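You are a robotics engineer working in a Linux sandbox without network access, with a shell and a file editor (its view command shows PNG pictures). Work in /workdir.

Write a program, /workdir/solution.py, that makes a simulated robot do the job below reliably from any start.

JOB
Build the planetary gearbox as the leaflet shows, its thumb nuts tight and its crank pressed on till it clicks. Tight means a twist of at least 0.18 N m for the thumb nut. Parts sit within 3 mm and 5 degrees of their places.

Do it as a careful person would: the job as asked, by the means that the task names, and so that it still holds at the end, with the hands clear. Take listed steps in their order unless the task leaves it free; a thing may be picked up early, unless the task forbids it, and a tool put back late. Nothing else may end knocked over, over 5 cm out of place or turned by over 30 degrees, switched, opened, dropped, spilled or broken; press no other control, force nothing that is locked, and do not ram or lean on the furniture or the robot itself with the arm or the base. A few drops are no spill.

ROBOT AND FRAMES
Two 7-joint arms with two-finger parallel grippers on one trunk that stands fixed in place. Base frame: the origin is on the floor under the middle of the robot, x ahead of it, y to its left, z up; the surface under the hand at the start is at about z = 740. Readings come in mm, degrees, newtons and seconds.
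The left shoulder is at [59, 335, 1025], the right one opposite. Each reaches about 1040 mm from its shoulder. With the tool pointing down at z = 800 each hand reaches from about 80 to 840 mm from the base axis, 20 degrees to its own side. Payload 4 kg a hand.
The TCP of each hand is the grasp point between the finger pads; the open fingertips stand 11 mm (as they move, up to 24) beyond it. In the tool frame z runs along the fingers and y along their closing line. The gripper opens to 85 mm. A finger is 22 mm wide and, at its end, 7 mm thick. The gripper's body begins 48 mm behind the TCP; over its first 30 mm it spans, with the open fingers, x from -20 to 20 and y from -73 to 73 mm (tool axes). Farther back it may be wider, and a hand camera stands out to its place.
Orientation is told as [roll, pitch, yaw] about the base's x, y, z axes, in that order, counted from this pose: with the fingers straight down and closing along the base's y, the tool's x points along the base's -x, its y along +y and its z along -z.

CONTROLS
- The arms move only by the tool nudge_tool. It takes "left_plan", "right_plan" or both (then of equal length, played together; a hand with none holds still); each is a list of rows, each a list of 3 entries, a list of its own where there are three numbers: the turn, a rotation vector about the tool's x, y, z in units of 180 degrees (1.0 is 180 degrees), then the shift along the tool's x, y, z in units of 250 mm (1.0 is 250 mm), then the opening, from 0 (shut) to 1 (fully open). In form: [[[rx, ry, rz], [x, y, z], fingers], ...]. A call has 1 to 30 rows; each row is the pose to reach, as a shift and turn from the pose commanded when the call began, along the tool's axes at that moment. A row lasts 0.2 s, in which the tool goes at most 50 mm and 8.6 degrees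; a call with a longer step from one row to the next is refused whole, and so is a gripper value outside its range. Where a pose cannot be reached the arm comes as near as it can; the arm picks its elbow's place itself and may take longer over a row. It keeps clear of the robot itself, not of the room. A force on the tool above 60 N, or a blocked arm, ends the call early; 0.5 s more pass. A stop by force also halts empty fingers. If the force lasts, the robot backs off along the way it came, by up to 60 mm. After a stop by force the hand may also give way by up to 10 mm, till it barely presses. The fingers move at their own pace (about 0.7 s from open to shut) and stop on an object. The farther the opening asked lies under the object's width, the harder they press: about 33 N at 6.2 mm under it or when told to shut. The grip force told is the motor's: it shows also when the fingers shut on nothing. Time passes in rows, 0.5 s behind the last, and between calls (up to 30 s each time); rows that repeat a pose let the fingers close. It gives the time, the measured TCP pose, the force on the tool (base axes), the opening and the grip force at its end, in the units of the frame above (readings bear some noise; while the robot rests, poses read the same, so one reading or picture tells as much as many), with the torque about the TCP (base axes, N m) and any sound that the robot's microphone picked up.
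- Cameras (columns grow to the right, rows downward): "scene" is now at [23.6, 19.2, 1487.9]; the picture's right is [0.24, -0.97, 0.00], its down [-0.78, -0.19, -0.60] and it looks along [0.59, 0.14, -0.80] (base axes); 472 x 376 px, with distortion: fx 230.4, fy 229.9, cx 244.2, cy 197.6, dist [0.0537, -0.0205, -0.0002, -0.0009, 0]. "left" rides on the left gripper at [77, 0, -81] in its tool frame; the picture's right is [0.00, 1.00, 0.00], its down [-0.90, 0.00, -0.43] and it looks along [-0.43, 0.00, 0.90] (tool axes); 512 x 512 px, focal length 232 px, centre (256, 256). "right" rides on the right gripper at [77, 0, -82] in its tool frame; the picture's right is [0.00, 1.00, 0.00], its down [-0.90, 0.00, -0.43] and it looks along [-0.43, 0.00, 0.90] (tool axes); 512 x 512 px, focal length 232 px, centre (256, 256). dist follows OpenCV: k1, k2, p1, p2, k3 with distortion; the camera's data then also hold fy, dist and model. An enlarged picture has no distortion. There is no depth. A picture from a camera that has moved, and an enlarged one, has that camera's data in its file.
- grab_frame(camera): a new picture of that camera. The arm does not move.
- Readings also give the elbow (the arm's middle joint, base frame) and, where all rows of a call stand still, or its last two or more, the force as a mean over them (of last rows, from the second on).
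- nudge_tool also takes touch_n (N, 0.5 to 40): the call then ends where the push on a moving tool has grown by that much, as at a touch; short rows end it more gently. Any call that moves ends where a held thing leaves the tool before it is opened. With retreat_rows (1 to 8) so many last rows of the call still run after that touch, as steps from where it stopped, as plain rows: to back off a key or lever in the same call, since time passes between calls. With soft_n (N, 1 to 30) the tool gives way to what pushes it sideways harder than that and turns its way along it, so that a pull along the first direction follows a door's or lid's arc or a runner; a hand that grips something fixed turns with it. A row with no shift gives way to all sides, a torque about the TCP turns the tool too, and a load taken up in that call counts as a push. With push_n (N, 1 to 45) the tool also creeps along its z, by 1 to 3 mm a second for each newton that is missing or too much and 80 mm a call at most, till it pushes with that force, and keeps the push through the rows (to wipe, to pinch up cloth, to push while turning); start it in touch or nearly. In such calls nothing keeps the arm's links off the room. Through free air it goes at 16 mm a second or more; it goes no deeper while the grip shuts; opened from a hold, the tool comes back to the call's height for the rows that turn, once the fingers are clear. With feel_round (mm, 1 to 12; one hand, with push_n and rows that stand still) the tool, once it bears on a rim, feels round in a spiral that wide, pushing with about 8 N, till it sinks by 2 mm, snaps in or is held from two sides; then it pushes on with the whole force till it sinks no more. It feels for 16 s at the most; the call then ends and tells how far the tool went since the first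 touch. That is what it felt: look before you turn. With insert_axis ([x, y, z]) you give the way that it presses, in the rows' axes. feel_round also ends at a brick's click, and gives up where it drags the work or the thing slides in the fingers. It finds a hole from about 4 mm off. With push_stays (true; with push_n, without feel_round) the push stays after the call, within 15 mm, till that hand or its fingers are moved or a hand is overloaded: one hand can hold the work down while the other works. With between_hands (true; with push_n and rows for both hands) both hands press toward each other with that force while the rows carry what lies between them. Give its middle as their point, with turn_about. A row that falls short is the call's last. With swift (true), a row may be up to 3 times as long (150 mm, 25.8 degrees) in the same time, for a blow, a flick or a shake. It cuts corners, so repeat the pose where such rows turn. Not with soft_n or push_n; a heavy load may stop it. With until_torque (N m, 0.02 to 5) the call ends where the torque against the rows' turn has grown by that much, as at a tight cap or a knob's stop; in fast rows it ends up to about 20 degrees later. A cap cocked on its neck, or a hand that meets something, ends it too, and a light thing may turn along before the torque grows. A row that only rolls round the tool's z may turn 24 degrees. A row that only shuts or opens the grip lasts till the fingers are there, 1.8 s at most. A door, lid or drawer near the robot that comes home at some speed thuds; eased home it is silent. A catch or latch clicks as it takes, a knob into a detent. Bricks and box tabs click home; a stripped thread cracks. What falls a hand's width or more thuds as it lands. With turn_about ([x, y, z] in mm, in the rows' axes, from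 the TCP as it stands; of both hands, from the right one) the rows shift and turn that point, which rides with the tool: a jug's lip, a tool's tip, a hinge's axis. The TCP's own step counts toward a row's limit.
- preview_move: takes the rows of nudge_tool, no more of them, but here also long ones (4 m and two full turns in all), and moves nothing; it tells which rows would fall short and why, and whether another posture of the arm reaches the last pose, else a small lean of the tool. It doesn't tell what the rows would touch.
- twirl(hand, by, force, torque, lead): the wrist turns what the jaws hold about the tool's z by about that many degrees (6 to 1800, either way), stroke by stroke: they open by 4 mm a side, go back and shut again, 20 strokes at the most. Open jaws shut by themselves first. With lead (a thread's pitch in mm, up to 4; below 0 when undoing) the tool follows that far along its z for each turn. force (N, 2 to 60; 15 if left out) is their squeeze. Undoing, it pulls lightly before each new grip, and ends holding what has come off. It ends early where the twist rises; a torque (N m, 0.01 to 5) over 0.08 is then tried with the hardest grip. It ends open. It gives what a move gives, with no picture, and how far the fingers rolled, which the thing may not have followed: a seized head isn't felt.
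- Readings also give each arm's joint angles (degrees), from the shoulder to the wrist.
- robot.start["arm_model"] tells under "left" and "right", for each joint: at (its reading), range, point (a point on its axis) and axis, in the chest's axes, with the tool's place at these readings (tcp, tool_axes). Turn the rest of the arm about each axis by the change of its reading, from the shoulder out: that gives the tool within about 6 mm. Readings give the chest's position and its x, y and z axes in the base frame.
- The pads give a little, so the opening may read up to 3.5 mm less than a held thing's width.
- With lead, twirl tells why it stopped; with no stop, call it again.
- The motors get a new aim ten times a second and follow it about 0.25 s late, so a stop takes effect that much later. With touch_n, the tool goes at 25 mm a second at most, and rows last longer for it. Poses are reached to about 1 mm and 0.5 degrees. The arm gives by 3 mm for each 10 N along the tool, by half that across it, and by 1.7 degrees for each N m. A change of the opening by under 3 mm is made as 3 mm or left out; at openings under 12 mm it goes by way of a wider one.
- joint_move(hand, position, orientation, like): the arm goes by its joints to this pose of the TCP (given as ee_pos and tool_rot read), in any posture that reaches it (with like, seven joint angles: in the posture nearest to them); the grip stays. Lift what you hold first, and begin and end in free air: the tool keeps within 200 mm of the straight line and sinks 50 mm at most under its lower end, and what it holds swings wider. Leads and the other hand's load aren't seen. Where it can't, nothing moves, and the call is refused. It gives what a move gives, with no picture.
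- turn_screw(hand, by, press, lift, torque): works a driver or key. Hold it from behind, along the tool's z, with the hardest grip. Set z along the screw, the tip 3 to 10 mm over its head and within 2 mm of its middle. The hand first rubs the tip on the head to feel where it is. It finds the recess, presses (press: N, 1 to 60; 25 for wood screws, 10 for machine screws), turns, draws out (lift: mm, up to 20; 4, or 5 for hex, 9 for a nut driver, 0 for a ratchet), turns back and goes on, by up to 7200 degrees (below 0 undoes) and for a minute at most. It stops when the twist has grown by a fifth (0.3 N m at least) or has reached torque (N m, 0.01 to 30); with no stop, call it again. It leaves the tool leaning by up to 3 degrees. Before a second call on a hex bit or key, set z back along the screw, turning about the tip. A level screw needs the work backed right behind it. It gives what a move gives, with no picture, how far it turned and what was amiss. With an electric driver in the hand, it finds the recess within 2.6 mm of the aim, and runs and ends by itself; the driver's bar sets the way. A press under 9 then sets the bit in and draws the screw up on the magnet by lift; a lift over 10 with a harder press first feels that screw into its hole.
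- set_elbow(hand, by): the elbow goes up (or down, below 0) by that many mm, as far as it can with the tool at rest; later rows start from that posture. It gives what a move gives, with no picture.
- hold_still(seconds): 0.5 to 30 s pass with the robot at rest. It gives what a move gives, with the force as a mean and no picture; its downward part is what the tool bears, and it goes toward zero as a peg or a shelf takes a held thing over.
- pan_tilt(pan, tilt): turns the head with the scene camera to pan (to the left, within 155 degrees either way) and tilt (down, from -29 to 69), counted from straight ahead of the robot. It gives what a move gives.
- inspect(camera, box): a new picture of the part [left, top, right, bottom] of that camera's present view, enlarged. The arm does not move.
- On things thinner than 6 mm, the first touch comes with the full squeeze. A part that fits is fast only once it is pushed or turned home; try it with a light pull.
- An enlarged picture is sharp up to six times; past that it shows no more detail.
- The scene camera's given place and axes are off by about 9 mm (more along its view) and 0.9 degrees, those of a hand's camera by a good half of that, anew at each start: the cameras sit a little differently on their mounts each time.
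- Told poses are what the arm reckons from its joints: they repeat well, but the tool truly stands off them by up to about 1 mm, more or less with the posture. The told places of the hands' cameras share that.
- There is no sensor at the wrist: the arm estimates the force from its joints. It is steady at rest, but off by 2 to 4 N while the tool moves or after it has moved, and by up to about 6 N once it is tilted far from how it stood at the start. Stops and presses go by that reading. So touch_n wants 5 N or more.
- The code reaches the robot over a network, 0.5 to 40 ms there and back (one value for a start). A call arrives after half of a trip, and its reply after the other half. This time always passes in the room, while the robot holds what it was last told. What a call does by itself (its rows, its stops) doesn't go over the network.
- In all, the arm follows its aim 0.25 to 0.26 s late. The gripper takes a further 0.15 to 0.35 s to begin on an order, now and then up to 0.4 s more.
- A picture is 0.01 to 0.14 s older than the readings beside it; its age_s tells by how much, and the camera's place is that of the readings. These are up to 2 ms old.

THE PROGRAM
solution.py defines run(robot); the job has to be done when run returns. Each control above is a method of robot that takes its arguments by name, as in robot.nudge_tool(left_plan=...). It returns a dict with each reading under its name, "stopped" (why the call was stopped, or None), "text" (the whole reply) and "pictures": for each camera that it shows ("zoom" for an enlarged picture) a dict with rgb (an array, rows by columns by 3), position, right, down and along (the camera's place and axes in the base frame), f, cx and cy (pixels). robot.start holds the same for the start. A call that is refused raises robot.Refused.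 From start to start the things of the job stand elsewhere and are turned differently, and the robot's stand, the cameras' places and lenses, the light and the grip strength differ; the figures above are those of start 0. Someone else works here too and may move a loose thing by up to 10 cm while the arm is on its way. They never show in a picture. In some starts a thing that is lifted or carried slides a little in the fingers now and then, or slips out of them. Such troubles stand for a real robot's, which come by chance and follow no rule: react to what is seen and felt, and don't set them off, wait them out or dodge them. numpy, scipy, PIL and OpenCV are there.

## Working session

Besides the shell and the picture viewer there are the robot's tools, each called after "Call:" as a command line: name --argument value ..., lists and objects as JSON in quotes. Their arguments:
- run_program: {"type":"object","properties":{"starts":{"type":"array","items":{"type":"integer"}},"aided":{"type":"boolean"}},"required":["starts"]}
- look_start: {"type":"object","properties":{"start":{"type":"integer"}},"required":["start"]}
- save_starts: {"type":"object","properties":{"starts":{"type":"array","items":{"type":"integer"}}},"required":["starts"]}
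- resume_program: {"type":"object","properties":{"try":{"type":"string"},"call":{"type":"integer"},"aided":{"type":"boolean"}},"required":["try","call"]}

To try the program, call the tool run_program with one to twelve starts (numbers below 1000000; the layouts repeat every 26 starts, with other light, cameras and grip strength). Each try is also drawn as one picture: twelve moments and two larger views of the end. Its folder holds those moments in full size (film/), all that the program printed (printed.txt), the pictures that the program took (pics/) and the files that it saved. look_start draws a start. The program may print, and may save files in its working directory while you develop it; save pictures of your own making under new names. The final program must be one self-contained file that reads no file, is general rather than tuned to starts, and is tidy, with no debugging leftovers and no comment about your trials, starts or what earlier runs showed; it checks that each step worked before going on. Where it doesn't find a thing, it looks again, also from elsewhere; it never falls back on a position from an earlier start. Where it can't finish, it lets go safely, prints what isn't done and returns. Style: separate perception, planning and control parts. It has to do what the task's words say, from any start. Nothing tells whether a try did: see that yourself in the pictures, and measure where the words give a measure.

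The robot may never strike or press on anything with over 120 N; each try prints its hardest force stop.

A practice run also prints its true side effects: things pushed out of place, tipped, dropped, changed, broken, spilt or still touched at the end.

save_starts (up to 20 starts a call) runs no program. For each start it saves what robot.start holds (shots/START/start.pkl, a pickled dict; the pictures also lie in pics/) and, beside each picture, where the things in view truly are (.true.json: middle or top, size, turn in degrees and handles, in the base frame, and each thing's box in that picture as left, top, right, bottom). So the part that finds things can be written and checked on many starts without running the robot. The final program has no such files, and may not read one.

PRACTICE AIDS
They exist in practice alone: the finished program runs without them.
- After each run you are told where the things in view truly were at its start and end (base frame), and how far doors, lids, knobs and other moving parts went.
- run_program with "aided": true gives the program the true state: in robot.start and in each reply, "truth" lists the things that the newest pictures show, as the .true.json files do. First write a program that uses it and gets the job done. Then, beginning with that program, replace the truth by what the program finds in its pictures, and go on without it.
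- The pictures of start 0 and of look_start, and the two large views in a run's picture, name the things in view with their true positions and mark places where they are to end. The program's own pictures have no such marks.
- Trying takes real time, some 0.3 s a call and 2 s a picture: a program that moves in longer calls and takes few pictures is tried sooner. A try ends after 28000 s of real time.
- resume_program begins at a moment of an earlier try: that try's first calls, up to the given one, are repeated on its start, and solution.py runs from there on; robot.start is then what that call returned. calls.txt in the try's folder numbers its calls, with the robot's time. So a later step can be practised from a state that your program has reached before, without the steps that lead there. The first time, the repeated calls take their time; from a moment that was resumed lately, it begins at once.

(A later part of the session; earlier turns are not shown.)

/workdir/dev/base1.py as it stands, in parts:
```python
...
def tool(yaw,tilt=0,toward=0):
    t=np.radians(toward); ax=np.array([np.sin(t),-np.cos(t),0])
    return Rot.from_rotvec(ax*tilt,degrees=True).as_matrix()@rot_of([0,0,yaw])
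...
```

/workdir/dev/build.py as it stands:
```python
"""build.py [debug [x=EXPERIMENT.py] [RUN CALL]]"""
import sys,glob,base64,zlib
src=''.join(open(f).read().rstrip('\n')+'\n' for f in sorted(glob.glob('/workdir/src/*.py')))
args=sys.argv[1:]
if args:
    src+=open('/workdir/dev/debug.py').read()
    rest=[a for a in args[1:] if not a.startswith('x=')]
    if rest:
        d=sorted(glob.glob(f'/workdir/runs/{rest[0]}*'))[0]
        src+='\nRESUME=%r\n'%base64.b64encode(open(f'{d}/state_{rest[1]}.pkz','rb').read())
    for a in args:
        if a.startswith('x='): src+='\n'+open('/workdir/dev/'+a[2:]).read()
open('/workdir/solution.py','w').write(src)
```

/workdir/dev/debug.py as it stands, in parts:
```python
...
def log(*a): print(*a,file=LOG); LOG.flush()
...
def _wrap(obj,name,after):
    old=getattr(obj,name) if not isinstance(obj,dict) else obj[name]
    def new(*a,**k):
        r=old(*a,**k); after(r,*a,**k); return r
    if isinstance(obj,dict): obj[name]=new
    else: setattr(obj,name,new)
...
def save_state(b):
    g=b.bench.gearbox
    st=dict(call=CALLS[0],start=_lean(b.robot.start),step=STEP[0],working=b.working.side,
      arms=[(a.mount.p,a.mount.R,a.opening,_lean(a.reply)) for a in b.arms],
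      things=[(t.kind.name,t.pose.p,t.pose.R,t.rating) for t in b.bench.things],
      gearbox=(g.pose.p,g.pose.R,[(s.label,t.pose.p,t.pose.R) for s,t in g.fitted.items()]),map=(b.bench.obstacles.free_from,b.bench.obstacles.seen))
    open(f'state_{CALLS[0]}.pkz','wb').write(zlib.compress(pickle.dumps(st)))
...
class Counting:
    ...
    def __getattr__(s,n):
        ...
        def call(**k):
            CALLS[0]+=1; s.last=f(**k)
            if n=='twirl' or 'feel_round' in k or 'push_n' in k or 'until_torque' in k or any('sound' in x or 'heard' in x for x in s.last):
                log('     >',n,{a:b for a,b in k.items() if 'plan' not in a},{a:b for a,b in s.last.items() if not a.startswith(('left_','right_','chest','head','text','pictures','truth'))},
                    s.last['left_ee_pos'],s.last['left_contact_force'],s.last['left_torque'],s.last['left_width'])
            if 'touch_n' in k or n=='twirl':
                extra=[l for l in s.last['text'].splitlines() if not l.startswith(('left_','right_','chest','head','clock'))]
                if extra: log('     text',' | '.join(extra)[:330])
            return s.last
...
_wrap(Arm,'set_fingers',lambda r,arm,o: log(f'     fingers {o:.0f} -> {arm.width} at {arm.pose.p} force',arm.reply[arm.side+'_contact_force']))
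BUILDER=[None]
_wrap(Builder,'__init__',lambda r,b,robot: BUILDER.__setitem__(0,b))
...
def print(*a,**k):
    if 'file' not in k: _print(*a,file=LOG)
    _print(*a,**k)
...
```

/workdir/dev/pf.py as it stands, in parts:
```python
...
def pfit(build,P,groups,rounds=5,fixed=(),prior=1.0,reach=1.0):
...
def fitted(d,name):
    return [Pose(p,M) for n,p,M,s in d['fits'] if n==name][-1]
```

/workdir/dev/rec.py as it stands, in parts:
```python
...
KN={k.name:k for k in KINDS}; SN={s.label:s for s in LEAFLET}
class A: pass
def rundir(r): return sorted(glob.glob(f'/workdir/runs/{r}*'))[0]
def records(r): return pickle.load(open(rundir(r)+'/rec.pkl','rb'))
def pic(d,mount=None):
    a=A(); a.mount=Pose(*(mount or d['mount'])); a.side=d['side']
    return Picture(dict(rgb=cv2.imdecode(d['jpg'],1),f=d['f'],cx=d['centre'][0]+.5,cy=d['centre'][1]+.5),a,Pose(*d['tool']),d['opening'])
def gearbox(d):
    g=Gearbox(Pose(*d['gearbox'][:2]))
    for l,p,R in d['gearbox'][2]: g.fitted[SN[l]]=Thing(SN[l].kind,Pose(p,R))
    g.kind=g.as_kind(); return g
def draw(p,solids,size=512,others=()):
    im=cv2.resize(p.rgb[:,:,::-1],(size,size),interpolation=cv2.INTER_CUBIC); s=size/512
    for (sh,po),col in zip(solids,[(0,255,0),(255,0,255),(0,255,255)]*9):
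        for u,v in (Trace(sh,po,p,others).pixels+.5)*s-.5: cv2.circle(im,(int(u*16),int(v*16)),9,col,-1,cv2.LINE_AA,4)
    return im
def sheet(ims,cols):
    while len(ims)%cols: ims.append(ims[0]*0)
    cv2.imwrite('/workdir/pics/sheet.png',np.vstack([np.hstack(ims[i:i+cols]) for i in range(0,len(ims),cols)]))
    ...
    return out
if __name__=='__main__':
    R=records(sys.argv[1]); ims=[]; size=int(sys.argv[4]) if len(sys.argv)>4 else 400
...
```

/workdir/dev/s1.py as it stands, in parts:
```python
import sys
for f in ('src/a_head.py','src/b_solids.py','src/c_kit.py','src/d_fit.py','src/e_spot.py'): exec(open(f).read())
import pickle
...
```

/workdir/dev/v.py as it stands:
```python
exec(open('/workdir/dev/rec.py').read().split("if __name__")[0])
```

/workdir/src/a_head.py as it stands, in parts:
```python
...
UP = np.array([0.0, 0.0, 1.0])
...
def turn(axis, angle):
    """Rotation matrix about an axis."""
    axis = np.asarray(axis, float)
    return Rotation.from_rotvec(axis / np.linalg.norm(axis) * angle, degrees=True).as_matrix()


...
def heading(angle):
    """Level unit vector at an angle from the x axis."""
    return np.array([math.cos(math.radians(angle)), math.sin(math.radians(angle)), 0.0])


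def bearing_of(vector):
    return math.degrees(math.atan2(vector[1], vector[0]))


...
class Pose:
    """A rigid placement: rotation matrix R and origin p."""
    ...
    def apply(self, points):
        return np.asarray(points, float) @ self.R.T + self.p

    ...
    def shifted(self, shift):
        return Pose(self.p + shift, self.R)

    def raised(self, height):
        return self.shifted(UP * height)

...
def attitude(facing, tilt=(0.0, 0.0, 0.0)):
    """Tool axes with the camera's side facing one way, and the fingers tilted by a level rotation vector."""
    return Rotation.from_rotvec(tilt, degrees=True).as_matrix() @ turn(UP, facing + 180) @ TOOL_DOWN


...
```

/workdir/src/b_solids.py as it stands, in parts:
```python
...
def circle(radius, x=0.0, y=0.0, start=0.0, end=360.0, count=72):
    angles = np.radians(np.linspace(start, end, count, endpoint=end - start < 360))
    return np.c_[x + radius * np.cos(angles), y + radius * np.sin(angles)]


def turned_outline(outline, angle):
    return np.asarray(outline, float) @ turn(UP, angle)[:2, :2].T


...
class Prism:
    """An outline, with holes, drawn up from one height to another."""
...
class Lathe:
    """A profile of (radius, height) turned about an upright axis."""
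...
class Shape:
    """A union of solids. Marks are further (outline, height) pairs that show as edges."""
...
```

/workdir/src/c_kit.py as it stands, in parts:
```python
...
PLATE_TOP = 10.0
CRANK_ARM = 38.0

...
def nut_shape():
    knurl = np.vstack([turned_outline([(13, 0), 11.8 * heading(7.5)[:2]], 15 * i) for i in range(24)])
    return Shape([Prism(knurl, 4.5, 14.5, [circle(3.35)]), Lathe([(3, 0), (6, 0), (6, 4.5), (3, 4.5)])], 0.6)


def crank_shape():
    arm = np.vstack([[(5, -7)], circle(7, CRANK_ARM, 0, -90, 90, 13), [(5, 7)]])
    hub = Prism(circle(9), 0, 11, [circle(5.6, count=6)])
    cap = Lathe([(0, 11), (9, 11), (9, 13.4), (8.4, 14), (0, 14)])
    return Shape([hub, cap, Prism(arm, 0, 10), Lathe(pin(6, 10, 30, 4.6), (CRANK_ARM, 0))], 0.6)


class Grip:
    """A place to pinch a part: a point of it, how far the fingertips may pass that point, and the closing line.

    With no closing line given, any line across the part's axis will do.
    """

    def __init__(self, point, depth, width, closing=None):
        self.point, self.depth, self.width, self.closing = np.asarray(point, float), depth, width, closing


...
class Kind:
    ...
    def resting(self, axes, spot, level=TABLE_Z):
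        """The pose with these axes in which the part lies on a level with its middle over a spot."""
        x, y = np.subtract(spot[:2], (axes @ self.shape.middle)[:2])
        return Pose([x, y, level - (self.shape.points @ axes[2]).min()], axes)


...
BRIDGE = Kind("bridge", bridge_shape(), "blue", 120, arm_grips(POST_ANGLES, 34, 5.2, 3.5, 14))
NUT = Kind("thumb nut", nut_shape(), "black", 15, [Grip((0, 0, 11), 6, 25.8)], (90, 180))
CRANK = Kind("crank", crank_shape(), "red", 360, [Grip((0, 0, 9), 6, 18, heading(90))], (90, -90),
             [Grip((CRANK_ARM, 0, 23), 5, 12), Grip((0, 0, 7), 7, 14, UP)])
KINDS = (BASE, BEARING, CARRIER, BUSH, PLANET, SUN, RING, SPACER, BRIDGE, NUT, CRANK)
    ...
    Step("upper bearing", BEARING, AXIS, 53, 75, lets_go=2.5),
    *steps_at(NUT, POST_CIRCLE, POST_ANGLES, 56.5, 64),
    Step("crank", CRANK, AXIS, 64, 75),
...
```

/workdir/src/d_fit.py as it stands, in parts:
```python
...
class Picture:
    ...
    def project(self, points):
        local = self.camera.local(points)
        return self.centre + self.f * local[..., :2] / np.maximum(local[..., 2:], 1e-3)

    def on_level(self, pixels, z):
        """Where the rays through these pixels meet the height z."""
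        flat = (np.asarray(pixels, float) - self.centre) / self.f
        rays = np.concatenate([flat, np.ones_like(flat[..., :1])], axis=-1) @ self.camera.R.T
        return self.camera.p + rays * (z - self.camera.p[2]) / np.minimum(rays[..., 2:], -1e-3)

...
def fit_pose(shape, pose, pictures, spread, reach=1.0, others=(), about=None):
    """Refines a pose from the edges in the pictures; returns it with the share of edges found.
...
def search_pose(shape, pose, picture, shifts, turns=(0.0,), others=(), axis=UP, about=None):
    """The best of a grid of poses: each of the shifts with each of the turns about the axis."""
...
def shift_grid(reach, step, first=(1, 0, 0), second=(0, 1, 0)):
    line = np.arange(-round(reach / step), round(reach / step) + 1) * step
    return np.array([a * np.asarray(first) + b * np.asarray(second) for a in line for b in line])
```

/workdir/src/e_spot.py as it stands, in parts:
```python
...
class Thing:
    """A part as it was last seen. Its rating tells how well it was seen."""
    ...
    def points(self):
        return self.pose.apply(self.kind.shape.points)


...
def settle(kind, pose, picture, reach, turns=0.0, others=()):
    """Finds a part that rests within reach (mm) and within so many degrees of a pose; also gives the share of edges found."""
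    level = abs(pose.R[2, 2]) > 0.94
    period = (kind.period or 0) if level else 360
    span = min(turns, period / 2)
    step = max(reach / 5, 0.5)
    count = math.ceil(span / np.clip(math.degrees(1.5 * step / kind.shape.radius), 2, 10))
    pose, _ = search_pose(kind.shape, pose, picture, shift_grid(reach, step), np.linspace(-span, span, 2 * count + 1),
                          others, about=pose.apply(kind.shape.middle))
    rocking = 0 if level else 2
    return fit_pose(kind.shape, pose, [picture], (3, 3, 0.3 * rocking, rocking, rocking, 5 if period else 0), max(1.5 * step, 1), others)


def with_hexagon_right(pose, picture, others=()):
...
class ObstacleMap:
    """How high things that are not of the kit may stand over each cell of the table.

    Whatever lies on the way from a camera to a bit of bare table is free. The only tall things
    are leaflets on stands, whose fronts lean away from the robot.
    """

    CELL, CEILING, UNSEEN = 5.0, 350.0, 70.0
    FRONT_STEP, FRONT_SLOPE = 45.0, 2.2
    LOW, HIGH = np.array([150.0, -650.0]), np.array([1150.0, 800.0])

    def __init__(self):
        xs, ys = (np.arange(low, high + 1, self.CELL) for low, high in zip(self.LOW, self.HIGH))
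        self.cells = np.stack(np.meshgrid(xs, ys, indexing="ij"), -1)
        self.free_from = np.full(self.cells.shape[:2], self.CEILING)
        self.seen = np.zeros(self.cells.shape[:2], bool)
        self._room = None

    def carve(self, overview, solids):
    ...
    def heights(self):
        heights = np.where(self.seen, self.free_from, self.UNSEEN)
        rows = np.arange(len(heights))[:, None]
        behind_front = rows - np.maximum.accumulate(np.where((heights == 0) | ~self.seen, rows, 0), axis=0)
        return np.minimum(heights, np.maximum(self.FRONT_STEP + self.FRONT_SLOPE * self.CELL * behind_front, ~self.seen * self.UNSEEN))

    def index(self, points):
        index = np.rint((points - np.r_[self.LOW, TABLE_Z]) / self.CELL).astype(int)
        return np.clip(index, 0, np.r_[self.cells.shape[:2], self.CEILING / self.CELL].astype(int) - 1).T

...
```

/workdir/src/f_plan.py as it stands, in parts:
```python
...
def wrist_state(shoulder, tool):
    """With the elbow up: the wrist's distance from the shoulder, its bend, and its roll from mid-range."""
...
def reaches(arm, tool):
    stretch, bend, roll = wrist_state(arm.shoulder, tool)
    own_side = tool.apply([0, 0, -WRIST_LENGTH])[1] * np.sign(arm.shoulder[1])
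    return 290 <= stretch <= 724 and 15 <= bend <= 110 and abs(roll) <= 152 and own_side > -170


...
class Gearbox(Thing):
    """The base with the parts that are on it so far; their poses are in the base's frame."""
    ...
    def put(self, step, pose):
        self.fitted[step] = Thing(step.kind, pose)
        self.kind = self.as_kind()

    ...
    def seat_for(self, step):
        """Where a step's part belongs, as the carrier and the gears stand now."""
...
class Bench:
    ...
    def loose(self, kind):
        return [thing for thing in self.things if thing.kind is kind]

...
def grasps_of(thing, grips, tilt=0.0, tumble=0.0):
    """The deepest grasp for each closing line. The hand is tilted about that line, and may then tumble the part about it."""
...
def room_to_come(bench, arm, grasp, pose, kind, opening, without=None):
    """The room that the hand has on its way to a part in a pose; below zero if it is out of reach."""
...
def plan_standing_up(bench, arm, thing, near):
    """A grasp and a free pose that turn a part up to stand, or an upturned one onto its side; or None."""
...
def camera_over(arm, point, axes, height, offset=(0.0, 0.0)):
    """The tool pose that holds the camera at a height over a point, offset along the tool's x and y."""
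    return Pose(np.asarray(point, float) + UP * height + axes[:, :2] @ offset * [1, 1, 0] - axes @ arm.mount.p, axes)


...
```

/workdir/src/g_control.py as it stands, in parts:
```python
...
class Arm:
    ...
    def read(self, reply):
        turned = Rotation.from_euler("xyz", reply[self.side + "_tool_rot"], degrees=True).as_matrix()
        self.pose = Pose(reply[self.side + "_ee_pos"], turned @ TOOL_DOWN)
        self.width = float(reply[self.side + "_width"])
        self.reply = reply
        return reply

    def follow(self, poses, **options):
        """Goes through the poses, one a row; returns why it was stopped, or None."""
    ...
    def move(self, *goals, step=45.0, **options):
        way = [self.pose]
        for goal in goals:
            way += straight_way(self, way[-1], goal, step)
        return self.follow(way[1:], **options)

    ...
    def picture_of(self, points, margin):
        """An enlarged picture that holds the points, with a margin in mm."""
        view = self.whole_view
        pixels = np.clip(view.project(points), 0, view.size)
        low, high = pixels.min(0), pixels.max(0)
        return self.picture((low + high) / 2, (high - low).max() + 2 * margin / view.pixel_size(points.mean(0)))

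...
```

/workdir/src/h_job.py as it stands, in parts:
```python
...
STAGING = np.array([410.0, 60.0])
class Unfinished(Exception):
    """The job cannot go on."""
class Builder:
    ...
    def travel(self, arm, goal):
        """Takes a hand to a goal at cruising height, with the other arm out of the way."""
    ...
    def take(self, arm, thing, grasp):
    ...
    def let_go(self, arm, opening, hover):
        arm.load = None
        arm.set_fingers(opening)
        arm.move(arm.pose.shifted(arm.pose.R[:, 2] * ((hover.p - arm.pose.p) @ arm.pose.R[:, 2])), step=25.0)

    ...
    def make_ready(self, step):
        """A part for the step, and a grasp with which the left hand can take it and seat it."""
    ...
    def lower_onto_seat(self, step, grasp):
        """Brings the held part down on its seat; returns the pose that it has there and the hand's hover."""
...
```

```bash
cd /workdir && grep -v "fit #" runs/014_start11/log.txt | cut -c1-400 | awk '/STEP ring/,/STEP spacer 1/; /STEP thumb nut 1/,/STEP thumb nut 2/; /STEP crank/,0' | grep -v TRUTH
```

```text
STEP ring gear call 303 clock 562.8 cpu 8
  take left ring gear [593.27 350.62 741.01] yaw 21.7 lean 0.0 tilt 0 wrist [522.  43.  14.]
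     text left joints allow a turn about the tool's z of: [240.0, -210.0]
     text left joints allow a turn about the tool's z of: [240.0, -210.0]
     fingers 0 -> 28.8 at [572.5 403.2 780.9] force [1.2, 2.2, 0.3]
     text left joints allow a turn about the tool's z of: [130.0, -250.0]
     text left joints allow a turn about the tool's z of: [130.0, -250.0]
ring gear above 3.51 lateral [0.43 0.92]
     fingers 36 -> 35.6 at [694.  141.  794.1] force [1.2, 2.4, 1.0]
   seen [ 0.11  0.08 -0.34] 0.0 0.7 0.74
STEP spacer 1 call 317 clock 589.5 cpu 14
STEP thumb nut 1 call 421 clock 786.8 cpu 52
  take left thumb nut [402.41  -9.21 739.39] yaw 3.9 lean 0.0 tilt 0 wrist [485.  37.  -4.]
     text left joints allow a turn about the tool's z of: [230.0, -230.0]
     text left joints allow a turn about the tool's z of: [230.0, -230.0]
     fingers 0 -> 25.7 at [401.6  -8.4 768. ] force [1.9, 1.4, 0.1]
     text left joints allow a turn about the tool's z of: [200.0, -180.0]
     text left joints allow a turn about the tool's z of: [200.0, -180.0] | stopped in row 4 (left hand): the force on the tool changed by as much as was asked; the commanded pose now lies on the row's line, as far along as the tool got
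     stop stopped in row 4 (left hand): touch [698.3 142.1 830.7] [0.3, 1.4, 1.9] w 25.7 {}
thumb nut 1 above 6.09 lateral [-0.12 -0.45]
     > twirl {'hand': 'left', 'by': 1800, 'lead': 1.0, 'torque': 0.3} {'stopped': None, 'clock': 874.1, 'fingers rolled': 900.0, 'strokes': 6} [699.4, 142.1, 829.2] [2.2, 1.8, 0.7] [-0.12, 0.17, -0.21] 38.4
     text fingers rolled: 900.0 | strokes: 6
     > twirl {'hand': 'left', 'by': 1800, 'lead': 1.0, 'torque': 0.3} {'stopped': None, 'clock': 946.3, 'fingers rolled': 900.0, 'strokes': 6} [699.3, 142.7, 827.7] [0.5, 2.5, 0.2] [-0.24, -0.08, -0.16] 38.4
     text fingers rolled: 900.0 | strokes: 6
     > twirl {'hand': 'left', 'by': 1800, 'lead': 1.0, 'torque': 0.3} {'stopped': 'the twist at the wrist rose to the torque asked for', 'clock': 996.5, 'fingers rolled': 373.0, 'strokes': 5} [699.3, 142.9, 827.3] [0.7, 3.2, 2.0] [-0.5, -0.02, -0.05] 38.4
     text fingers rolled: 373.0 | strokes: 5 | stopped: the twist at the wrist rose to the torque asked for
     stop the twist at the wrist rose to the torque asked for [699.3 142.9 827.3] [0.7, 3.2, 2.0] w 38.4 {}
     fingers 33 -> 32.5 at [699.3 142.9 827.3] force [0.7, 2.9, 2.1]
   seen [0.26 0.33 0.15] 6.1 1.9 0.78
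STEP thumb nut 2 call 439 clock 999.0 cpu 61
```

```bash
cd /workdir && awk '/crank at call/,0' runs/014_start11/log.txt | grep -E "view|fit|take|set down|fingers|crank at" | cut -c1-160; ls runs/014_start11/state*; n=$(grep -m1 "view" runs/014_start11/log.txt | awk '{print $2}'); python3 dev/rec.py 014 $n-$((n+19)) 5 320 x
```

```text
crank at call 506
  view 44 thumb nut -90 35 120 -170
  view 45 thumb nut 90 35 120 -170
  view 46 thumb nut -90 35 120 -170
  take left crank [802.91  32.25 747.06] yaw 105.3 lean 84.7 tilt 24 wrist [690.  50.  43.]
   fit #47 crank [802.5   30.96 748.03] yaw 102.9 lean 88.6 sup 0.63 d [-0.48 -0.84  0.97] [-1.9  3.7  1.5]
     fingers 0 -> 13.3 at [815.9  71.3 770.8] force [1.2, 1.5, 1.9]
  set down [420.62  60.68 748.95] yaw -72.7 lean 84.7 wrist [ 554.   64. -147.]
     fingers 25 -> 24.8 at [411.4  19.7 771.1] force [1.2, 2.3, 0.3]
  view 48 crank -100 0 190 0
  view 49 crank -100 30 150 -130
  view 50 crank -100 0 170 90
  view 51 crank -50 0 190 0
  view 52 crank -50 0 170 90
  view 53 crank 0 0 190 0
  view 54 crank 0 0 170 90
  view 55 crank 50 0 190 0
  view 56 crank 50 0 170 90
  view 57 crank 100 0 190 0
  view 58 crank 100 0 170 90
runs/014_start11/state_289.pkz
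runs/014_start11/state_303.pkz
runs/014_start11/state_317.pkz
runs/014_start11/state_332.pkz
runs/014_start11/state_361.pkz
runs/014_start11/state_393.pkz
runs/014_start11/state_407.pkz
runs/014_start11/state_421.pkz
runs/014_start11/state_439.pkz
runs/014_start11/state_474.pkz
runs/014_start11/state_506.pkz
```

View /workdir/pics/sheet.png

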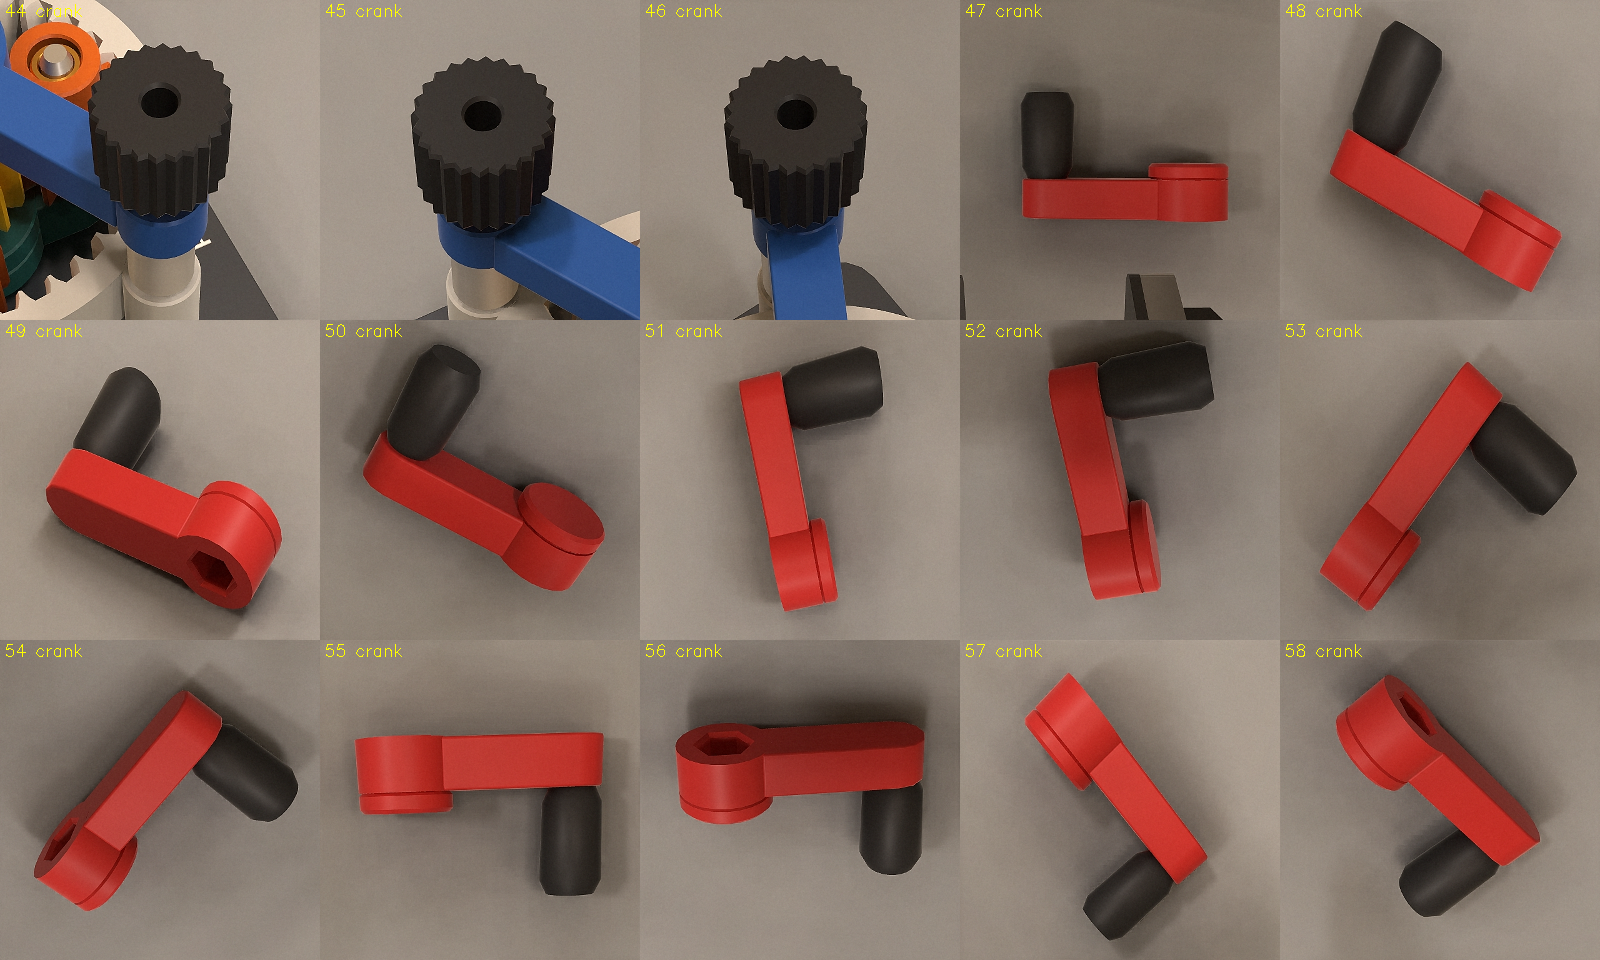

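```bash
cd /workdir && cat > dev/f3.py <<'E'
exec(open('/workdir/dev/pf.py').read())
import inspect
def dflt(f): return {k:v.default for k,v in inspect.signature(f).parameters.items()}
A=records('014')
def crank(L=36.,r=10.,h=11.,H=14.,w=7.,ah=10.,hr=7.,top=32.,c=2.5,ct=5.5,hx=5.8,cb=2.,cr=5.5):
    arm=np.vstack([[(5,-w)],circle(w,L,0,-90,90,13),[(5,w)]])
    hub=Prism(circle(r),0,h,[circle(hx,count=6)])
    cap=Lathe([(0,h),(r,h),(r,H-.6),(r-.6,H),(0,H)])
    return Shape([hub,cap,Prism(arm,0,ah),Lathe([(0,ah),(cr,ah),(hr,ah+cb),(hr,top-c),(ct,top),(0,top)],(L,0))],0.6)
pics=[pic(A[i]) for i in range(48,59)]
sh=crank()
po=Pose([422,60.5,750],turn(UP,-80)@turn((1,0,0),-90))
best=[]
for tb in (90,-90):
  for yaw in range(0,360,6):
    ax=turn(UP,yaw)@turn((0,0,1),0)@turn((1,0,0),tb)@turn((0,0,1),-np.sign(tb)*4.7)
    p=Pose([0,0,750],ax); c=np.mean([q.on_level(q.size/2,748) for q in pics],0)
    p=p.shifted((c-p.apply(sh.middle))*[1,1,0])
    p,s=search_pose(sh,p,pics[5],shift_grid(6,1.0)); best.append((s,tb,yaw,p))
s,tb,yaw,po=max(best,key=lambda e:e[0]); print(s,tb,yaw)
po,s=fit_pose(sh,po,pics,(2,2,2,3,3,3),2.5); print(s,po.p)
G=[[po,(2,2,2,3,3,3),pics]]
P,sh=pfit(crank,dflt(crank),G,9,reach=2)
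po=G[0][0]; print(po.R, po.apply(sh.points)[:,2].min())
ims=[draw(pics[i],[(sh,po)],450) for i in (1,2,8)]
def nut(r=13,ri=11.8,top=14.5,bot=3,hole=3.35):
    knurl=np.vstack([turned_outline([(r,0),ri*heading(7.5)[:2]],15*i) for i in range(24)])
    return Shape([Prism(knurl,bot,top,[circle(hole)]),Lathe([(3,0),(6,0),(6,bot),(3,bot)])],0.6)
g=gearbox(A[44]); G=[]
for i in (44,45,46):
    p=pic(A[i]); t=min((t for t in g.fitted.values() if t.kind is NUT),key=lambda t:np.linalg.norm(p.project((g.pose@t.pose).p)-256))
    q,_=search_pose(nut(),g.pose@t.pose,p,np.arange(-3,3,.3)[:,None]*UP,np.arange(-7,8,1.5)); G.append([q,(.15,.15,2,.3,.3,3),[p]])
P,sh=pfit(nut,dflt(nut),G,7,fixed=('top',))
ims+=[draw(x[2][0],[(sh,x[0]),(BRIDGE.shape,g.pose@g.fitted[SN['bridge']].pose)],450) for x in G]
sheet(ims,3)
E
python3 dev/f3.py
```

```text
Traceback (most recent call last):
  File "/workdir/dev/f3.py", line 10, in <module>
    pics=[pic(A[i]) for i in range(48,59)]
          ~~~^^^^^^
  File "<string>", line 9, in pic
TypeError: 'list' object is not callable
```

```bash
cd /workdir && sed -i 's/class A: pass/class FakeArm: pass/; s/a=A();/a=FakeArm();/' dev/rec.py && python3 dev/f3.py
```

```text
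0.8504701256752014 90 282
0.44910945201264724 [421.2   58.52 749.91]
{'L': 36.03, 'r': 9.89, 'h': 11.0, 'H': 13.92, 'w': 6.25, 'ah': 9.78, 'hr': 6.59, 'top': 31.74, 'c': 0.88, 'ct': 5.52, 'hx': 6.32, 'cb': 1.17, 'cr': 5.5}
support [0.66, 0.61, 0.71, 0.34, 0.68, 0.26, 0.73, 0.47, 0.75, 0.38, 0.72]
   [421.12  58.59 749.97] -83.7 89.2
[[ 0.2   0.03 -0.98]
 [-0.98 -0.09 -0.2 ]
 [-0.09  1.    0.01]] 740.0747007938933
{'r': 12.99, 'ri': 11.95, 'top': 14.5, 'bot': 3.75, 'hole': 3.28}
support [0.76, 0.76, 0.78]
   [596.76 178.93 797.43] 41.4 0.4
   [596.79 178.69 796.92] 41.4 0.5
   [616.04  72.73 797.11] 12.9 0.5
```

View /workdir/pics/sheet.png

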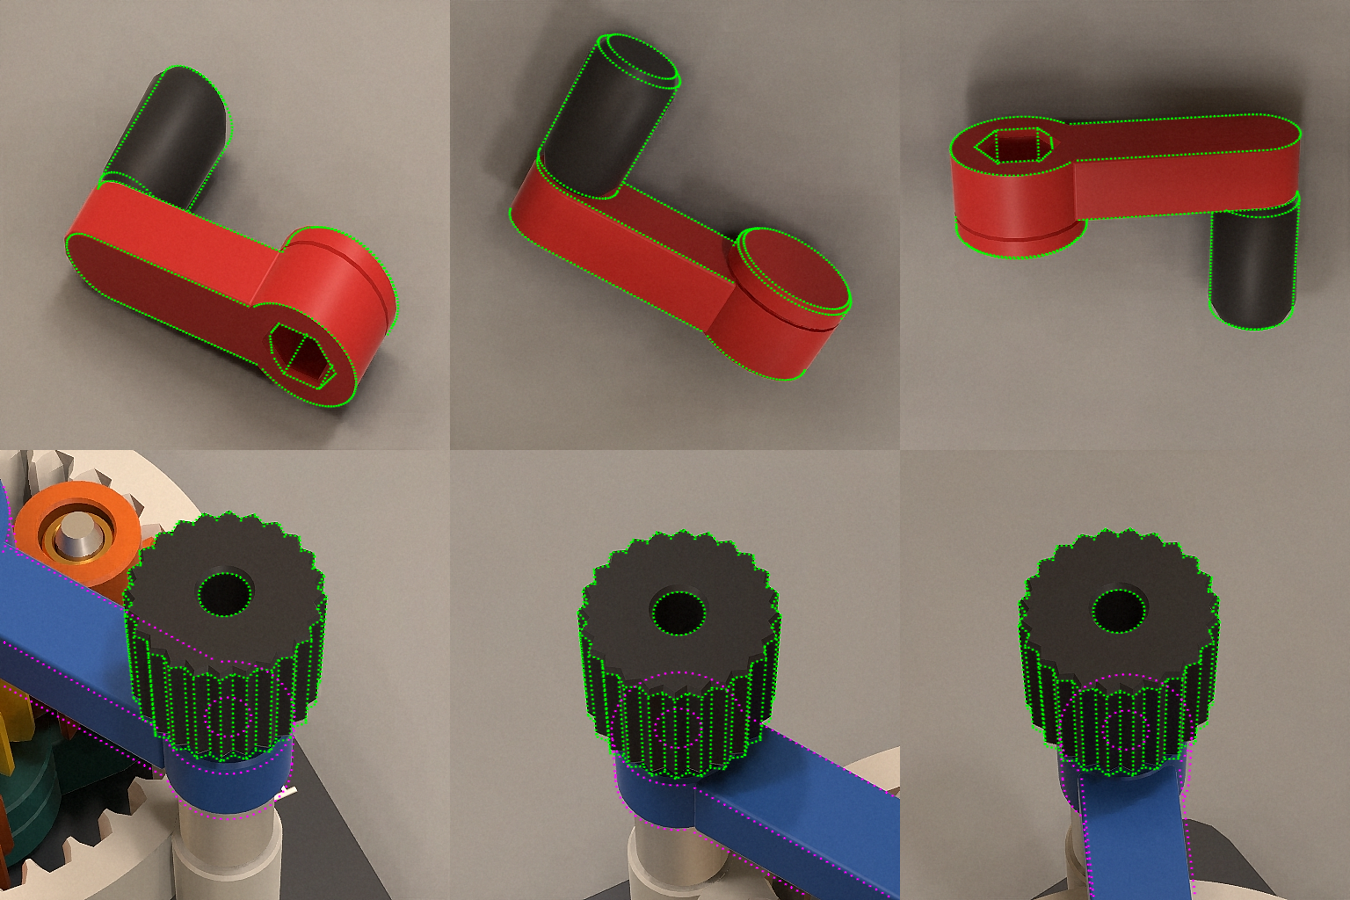

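```bash
cd /workdir && grep "cal " runs/013_start11/log.txt; sed -n 2,22p runs/013_start11/log.txt | grep fit | awk '{print $2,$3,$4}' | uniq -f1 | head -3; python3 - <<'E'
s=open('src/c_kit.py').read()
def rep(a,b):
    global s
    assert a in s,a
    s=s.replace(a,b)
i=s.index('def crank_shape'); j=s.index('class Grip')
s=s[:i]+'''def crank_shape():
    arm = np.vstack([[(7, -6.2)], circle(6.2, CRANK_ARM, 0, -90, 90, 13), [(7, 6.2)]])
    hub = Prism(circle(9.9), 0, 11, [circle(6.3, count=6)])
    cap = Lathe([(0, 11), (9.9, 11), (9.9, 13.9), (0, 13.9)])
    handle = Lathe([(0, 9.8), (5.5, 9.8), (6.75, 12), (6.75, 29.6), (5.5, 31.8), (0, 31.8)], (CRANK_ARM, 0))
    return Shape([hub, cap, Prism(arm, 0, 9.8), handle], 0.6, [(circle(9.9), 10.8)])


'''+s[j:]
rep("CRANK_ARM = 38.0","CRANK_ARM = 36.0")
rep("Prism(knurl, 4.5, 14.5, [circle(3.35)]), Lathe([(3, 0), (6, 0), (6, 4.5), (3, 4.5)])","Prism(knurl, 4.1, 14.5, [circle(3.3)]), Lathe([(3, 0), (6, 0), (6, 4.1), (3, 4.1)])")
rep("(13, 0), 11.8 *","(13, 0), 11.9 *"); rep("POST_ANGLES, 56.5, 64","POST_ANGLES, 57, 64")
rep("[Grip((0, 0, 9), 6, 18, heading(90))]","[Grip((0, 0, 9), 6, 19.8, heading(90))]")
rep("Grip((CRANK_ARM, 0, 23), 5, 12)","Grip((CRANK_ARM, 0, 24), 5, 13.5)")
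open('src/c_kit.py','w').write(s)
E
python3 - <<'E'
exec(open('/workdir/dev/v.py').read())
A=records('014')
R=Rotation.from_matrix([[0.2,0.03,-0.98],[-0.98,-0.09,-0.2],[-0.09,1,0.01]]).as_matrix()
po,_=fit_pose(CRANK.shape,Pose([421.12,58.59,749.97],R),[pic(A[i]) for i in range(48,59)],(1,1,1,1,1,1))
for i in range(48,59):
    p=pic(A[i]); q,s=fit_pose(CRANK.shape,po,[p],(2,2,0,0,0,1),2.0)
    print(i,(q.p-po.p)[:2],((q.p-po.p)@p.tool.R)[:2],round(s,2),p.tool.p,np.round(wrist_state(np.array([60,330,1025]),p.tool)))
E
```

```text
  cal left 7 [-0.98 -0.07 -4.68] [ 0.09 -0.72  0.52] miss 0.2
  cal right 7 [-4.59  3.16  5.64] [-0.01 -0.68 -0.3 ] miss 0.29
#9 bearing [510.24
#9 bearing [510.37
#10 bearing [510.96
48 [ 0.13 -0.05] [-0.06 -0.12] 0.73 [471.9  95.4 842.1] [ 491.   47. -109.]
49 [ 0.1  -0.26] [ 0.08 -0.27] 0.74 [516.1 134.2 776. ] [ 581.   69. -143.]
50 [ 0.17 -0.06] [-0.09 -0.16] 0.65 [404.3  34.8 823.5] [466.  42. -99.]
51 [ 0.32 -0.14] [ 0.15 -0.32] 0.72 [413.4 120.6 844.7] [430.  41. -58.]
52 [ 0.03 -0.27] [ 0.27 -0.03] 0.73 [415.   30.4 822.7] [478.  43. -49.]
53 [-0.21 -0.34] [0.05 0.4 ] 0.72 [354.9  92.5 842.4] [399.  37.  -1.]
54 [-0.04  0.05] [-0.06 -0.02] 0.73 [425.6  36.4 823.5] [480.  43.   0.]
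55 [-0.21  0.12] [-0.19 -0.16] 0.69 [340.1  29.4 842.9] [431.  41.  58.]
56 [-0.07  0.04] [-0.06 -0.05] 0.69 [427.5  47.  823.1] [477.  43.  49.]
57 [-0.26 -0.02] [-0.14 -0.21] 0.71 [377.9 -22.4 842.6] [491.  47. 109.]
58 [-0.04  0.25] [ 0.2  -0.15] 0.78 [420.8  56.1 823.4] [467.  42.  98.]
```

```bash
cd /workdir && cat > dev/st.py <<'E'
"""offline state loader"""
exec(open('/workdir/dev/v.py').read())
import zlib,time
for f in sorted(glob.glob('/workdir/src/[g-z]*.py')): exec(open(f).read())
def state(run,call):
    st=pickle.loads(zlib.decompress(open(rundir(run)+f'/state_{call}.pkz','rb').read()))
    r=FakeArm(); r.start=st['start']; b=Builder(r)
    for a,(p,R,o,rep) in zip(b.arms,st['arms']): a.mount=Pose(p,R); a.opening=o; a.read(rep)
    b.bench.things=[Thing(KN[n],Pose(p,R),r) for n,p,R,r in st['things']]
    g=b.bench.gearbox=Gearbox(Pose(*st['gearbox'][:2]))
    for l,p,R in st['gearbox'][2]: g.put(SN[l],Pose(p,R))
    b.bench.obstacles.free_from,b.bench.obstacles.seen=st['map']
    return b
E
python3 - <<'E'
exec(open('/workdir/dev/st.py').read())
b=state('014',506)
t=b.bench.loose(CRANK)[0]
R=Rotation.from_matrix([[0.2,0.03,-0.98],[-0.98,-0.09,-0.2],[-0.09,1,0.01]]).as_matrix()
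t.pose=Pose([421.12,58.59,749.97],R)
for share in (.5,):
  for sign in (1,-1):
    gs=list(grasps_of(t,CRANK.spare_grips+CRANK.grips,-sign*share*90,sign*90))
    for g in gs:
        tool=t.pose@g.tool
        axes=turn(tool.R[:,1],sign*90)@t.pose.R
        print(sign,g.width,tool.p,tool.R[:,2],np.round(wrist_state(b.left.shoulder,tool)),room_to_come(b.bench,b.left,g,t.pose,CRANK,g.opening,t),round(Pose(R=axes).lean))
t0=time.time(); r=plan_standing_up(b.bench,b.left,t,STAGING); print(r,time.time()-t0)
E
```

```text
1 13.5 [395.08  16.67 766.7 ] [ 0.69  0.14 -0.71] [379.  45. -14.] -4.5 1
1 14 [412.83  64.18 767.09] [ 0.14 -0.69 -0.71] [316.  45.  -1.] 7.0 90
-1 13.5 [395.08  16.67 766.7 ] [ 0.69  0.14 -0.71] [379.  45. 166.] -inf 1
-1 14 [412.83  64.18 767.09] [ 0.14 -0.69 -0.71] [316.  45. 179.] -inf 90
None 0.17096281051635742
```

```bash
cd /workdir && cat > dev/map.py <<'E'
exec(open('/workdir/dev/st.py').read())
def mapim(b):
    m=b.bench.obstacles; h=m.heights
    im=cv2.applyColorMap(np.clip(np.sqrt(h/350)*255,0,255).astype(np.uint8),cv2.COLORMAP_TURBO); im[~m.seen]//=2
    im=cv2.resize(im,None,fx=3,fy=3,interpolation=cv2.INTER_NEAREST)
    for t in b.bench.everything:
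        for p in t.points[::5]: 
            u=((p[:2]-m.LOW)/m.CELL*3+1).astype(int); im[u[0],u[1]]=255
    im=np.ascontiguousarray(im[::-1,::-1])
    for x in range(200,1150,100): cv2.putText(im,str(x),(0,im.shape[0]-int((x-150)*.6)),0,.4,(255,255,255))
    for y in range(-600,800,200): cv2.putText(im,str(y),(im.shape[1]-int((y+650)*.6),12),0,.4,(255,255,255))
    return im
if __name__=='__main__' or 1:
    if len(sys.argv)>2: sheet([mapim(state(*a.split(':'))) for a in sys.argv[2:]],int(sys.argv[1]))
E
python3 dev/map.py 1 013:62
```

```text
(no output)
```

View /workdir/pics/sheet.png

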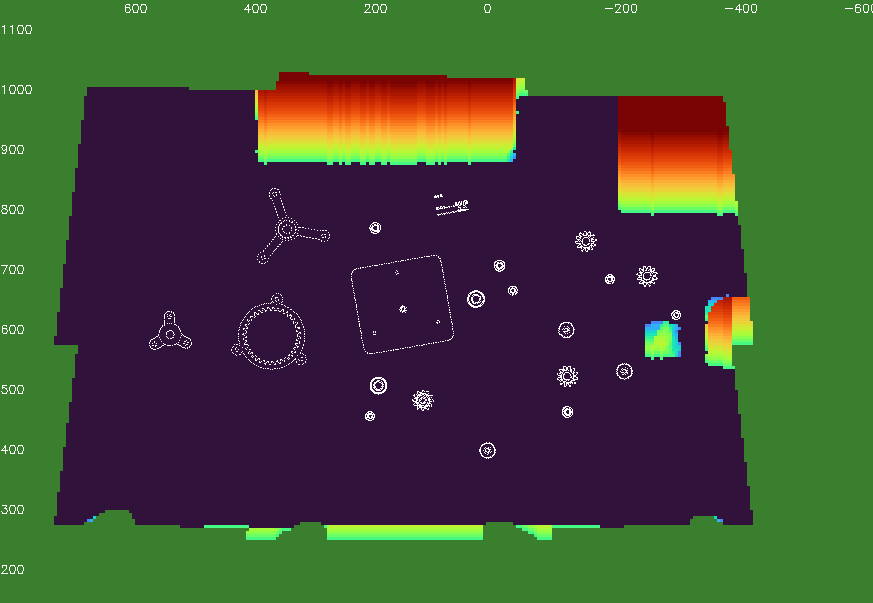

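```bash
cd /workdir && python3 - <<'E'
s=open('src/e_spot.py').read()
def rep(a,b):
    global s
    assert a in s,a
    s=s.replace(a,b)
rep("""    FRONT_STEP, FRONT_SLOPE = 45.0, 2.2
""","""    FRONT_STEP, FRONT_SLOPE = 45.0, 2.2
    TABLE_EDGE = 300.0
""")
rep("""        heights = np.where(self.seen, self.free_from, self.UNSEEN)
""","""        heights = np.where(self.seen, self.free_from, self.UNSEEN) * (self.cells[..., 0] > self.TABLE_EDGE)
""")
rep("""    rocking = 0 if level else 2
""","""    rocking = 0 if level else 2
    if level:
        pose = kind.resting(pose.R, pose.apply(kind.shape.middle))
""")
open('src/e_spot.py','w').write(s)
s=open('dev/debug.py').read()
rep("if extra: log(","extra=[l for l in extra if 'joints allow' not in l and 'stopped' not in l and 'rolled' not in l and 'strokes' not in l]\n                if extra: log(")
rep("BUILDER=[None]","""def _follow(r,arm,poses,**k):
    miss=arm.pose.p-poses[-1].p
    if np.linalg.norm(miss)>1.5 and not r and (k or len(poses)<4): log('     miss',miss,'rows',len(poses),k,'force',arm.reply[arm.side+'_contact_force'],'t',arm.reply['clock'])
_wrap(Arm,'follow',_follow)
BUILDER=[None]""")
open('dev/debug.py','w').write(s)
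E
cat > dev/x2.py <<'E'
_fit0=Builder.fit
def fit(b,step):
    if step.kind is not CRANK: return _fit0(b,step)
    arm=b.left
    # free-air descents with touch_n
    top=Pose([450,250,900],attitude(0)); b.travel(arm,top)
    for d,st in ((30,4),(60,4),(60,10),(60,3),(60,6),(20,1.5)):
        arm.move(top); z=arm.pose.p[2]; t=arm.reply['clock']; arm.move(arm.pose.raised(-d),step=st,touch_n=8); log('free',d,st,round(z-arm.pose.p[2],2),round(arm.reply['clock']-t,1))
        arm.follow([arm.pose]*3); log('   later',round(z-arm.pose.p[2],2))
    thing,grasp=b.make_ready(step); STEP[0]='crank'; save_state(b); log('ready at',CALLS[0])
    b.take(arm,thing,grasp)
    tool,hover=b.lower_onto_seat(step,grasp)
    log('above',arm.pose.p-tool.p)
    for f in (10,15,20,25,30,35,40):
        arm.follow([arm.pose]*8,push_n=f); log('push',f,arm.pose.p-tool.p,arm.reply['text'][-200:] if 'click' in arm.reply['text'] else '')
        if 'click' in arm.reply['text']: break
    b.let_go(arm,grasp.release,hover)
    g=b.bench.gearbox; pose=g.seat_for(step)
    for sw in (-90,0,90):
        f=bearing_of(pose.p-arm.shoulder)+sw
        t=camera_over(arm,pose.p,attitude(f),190,(110,0))
        if reaches(arm,t):
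            b.travel(arm,t); p=arm.picture_of(pose.apply(CRANK.shape.points),8)
            q,_=search_pose(CRANK.shape,pose,p,np.arange(-4,12,.4)[:,None]*UP,np.arange(-180,180,3.)); fit_pose(CRANK.shape,q,[p],(.1,.1,3,.5,.5,3))
    raise Unfinished('experiment')
Builder.fit=fit
E
python3 dev/build.py debug x=x2.py 014 506
```

```text
(no output)
```

Call:
resume_program --try "014_start11" --call 506

```text
start 11: the program ran to its end; ended at 1687 s after 94 calls; force stops 0; side effects: none; picture: runs/015_start11/film.png
truly, at the start (base frame, mm): gearbox base middle [646.0, 133.0, 772.0], turned -80.0 degrees; large bearing middle [511.0, 173.0, 744.0], turned 68.0 degrees; large bearing middle [655.0, 10.0, 744.0], turned -173.0 degrees; planet carrier middle [602.0, 520.0, 758.0], turned 92.0 degrees; brass bush middle [711.0, -29.0, 751.0], turned 179.0 degrees; planet gear middle [527.0, -141.0, 750.0], turned -132.0 degrees; brass bush middle [467.0, -142.0, 751.0], turned -145.0 degrees; planet gear middle [752.0, -173.0, 750.0], turned 126.0 degrees; brass bush middle [773.0, 178.0, 751.0], turned -148.0 degrees; planet gear middle [694.0, -275.0, 750.0], turned -44.0 degrees; sun gear middle [486.0, 99.0, 764.0], turned 178.0 degrees; ring gear middle [601.0, 350.0, 754.0], turned -98.0 degrees; spacer middle [669.0, -52.0, 746.0], turned -21.0 degrees; spacer middle [460.0, 187.0, 746.0], turned 52.0 degrees; spacer middle [689.0, -213.0, 746.0], turned 63.0 degrees; top bridge middle [786.0, 330.0, 744.0], turned -70.0 degrees
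truly, at the end (base frame, mm): gearbox base middle [645.0, 133.0, 772.0], turned -80.0 degrees; large bearing middle [637.0, 132.0, 797.0], turned -161.0 degrees; planet carrier middle [642.0, 126.0, 769.0], turned 39.0 degrees; brass bush middle [607.0, 127.0, 774.0], turned -141.0 degrees; planet gear middle [656.0, 109.0, 775.0], turned -123.0 degrees; brass bush middle [656.0, 109.0, 774.0], turned -107.0 degrees; planet gear middle [648.0, 159.0, 775.0], turned -123.0 degrees; brass bush middle [648.0, 160.0, 774.0], turned -153.0 degrees; planet gear middle [608.0, 127.0, 775.0], turned -2.0 degrees; sun gear middle [637.0, 132.0, 787.0], turned -144.0 degrees; ring gear middle [635.0, 124.0, 763.0], turned 160.0 degrees; spacer middle [597.0, 178.0, 783.0], turned 34.0 degrees; spacer middle [698.0, 142.0, 783.0], turned 63.0 degrees; spacer middle [617.0, 73.0, 783.0], turned 103.0 degrees; top bridge middle [652.0, 134.0, 793.0], turned -80.0 degrees; thumb nut middle [616.0, 73.0, 804.0], turned 73.0 degrees
crank: the crank is not where it was
Not done: experiment
```

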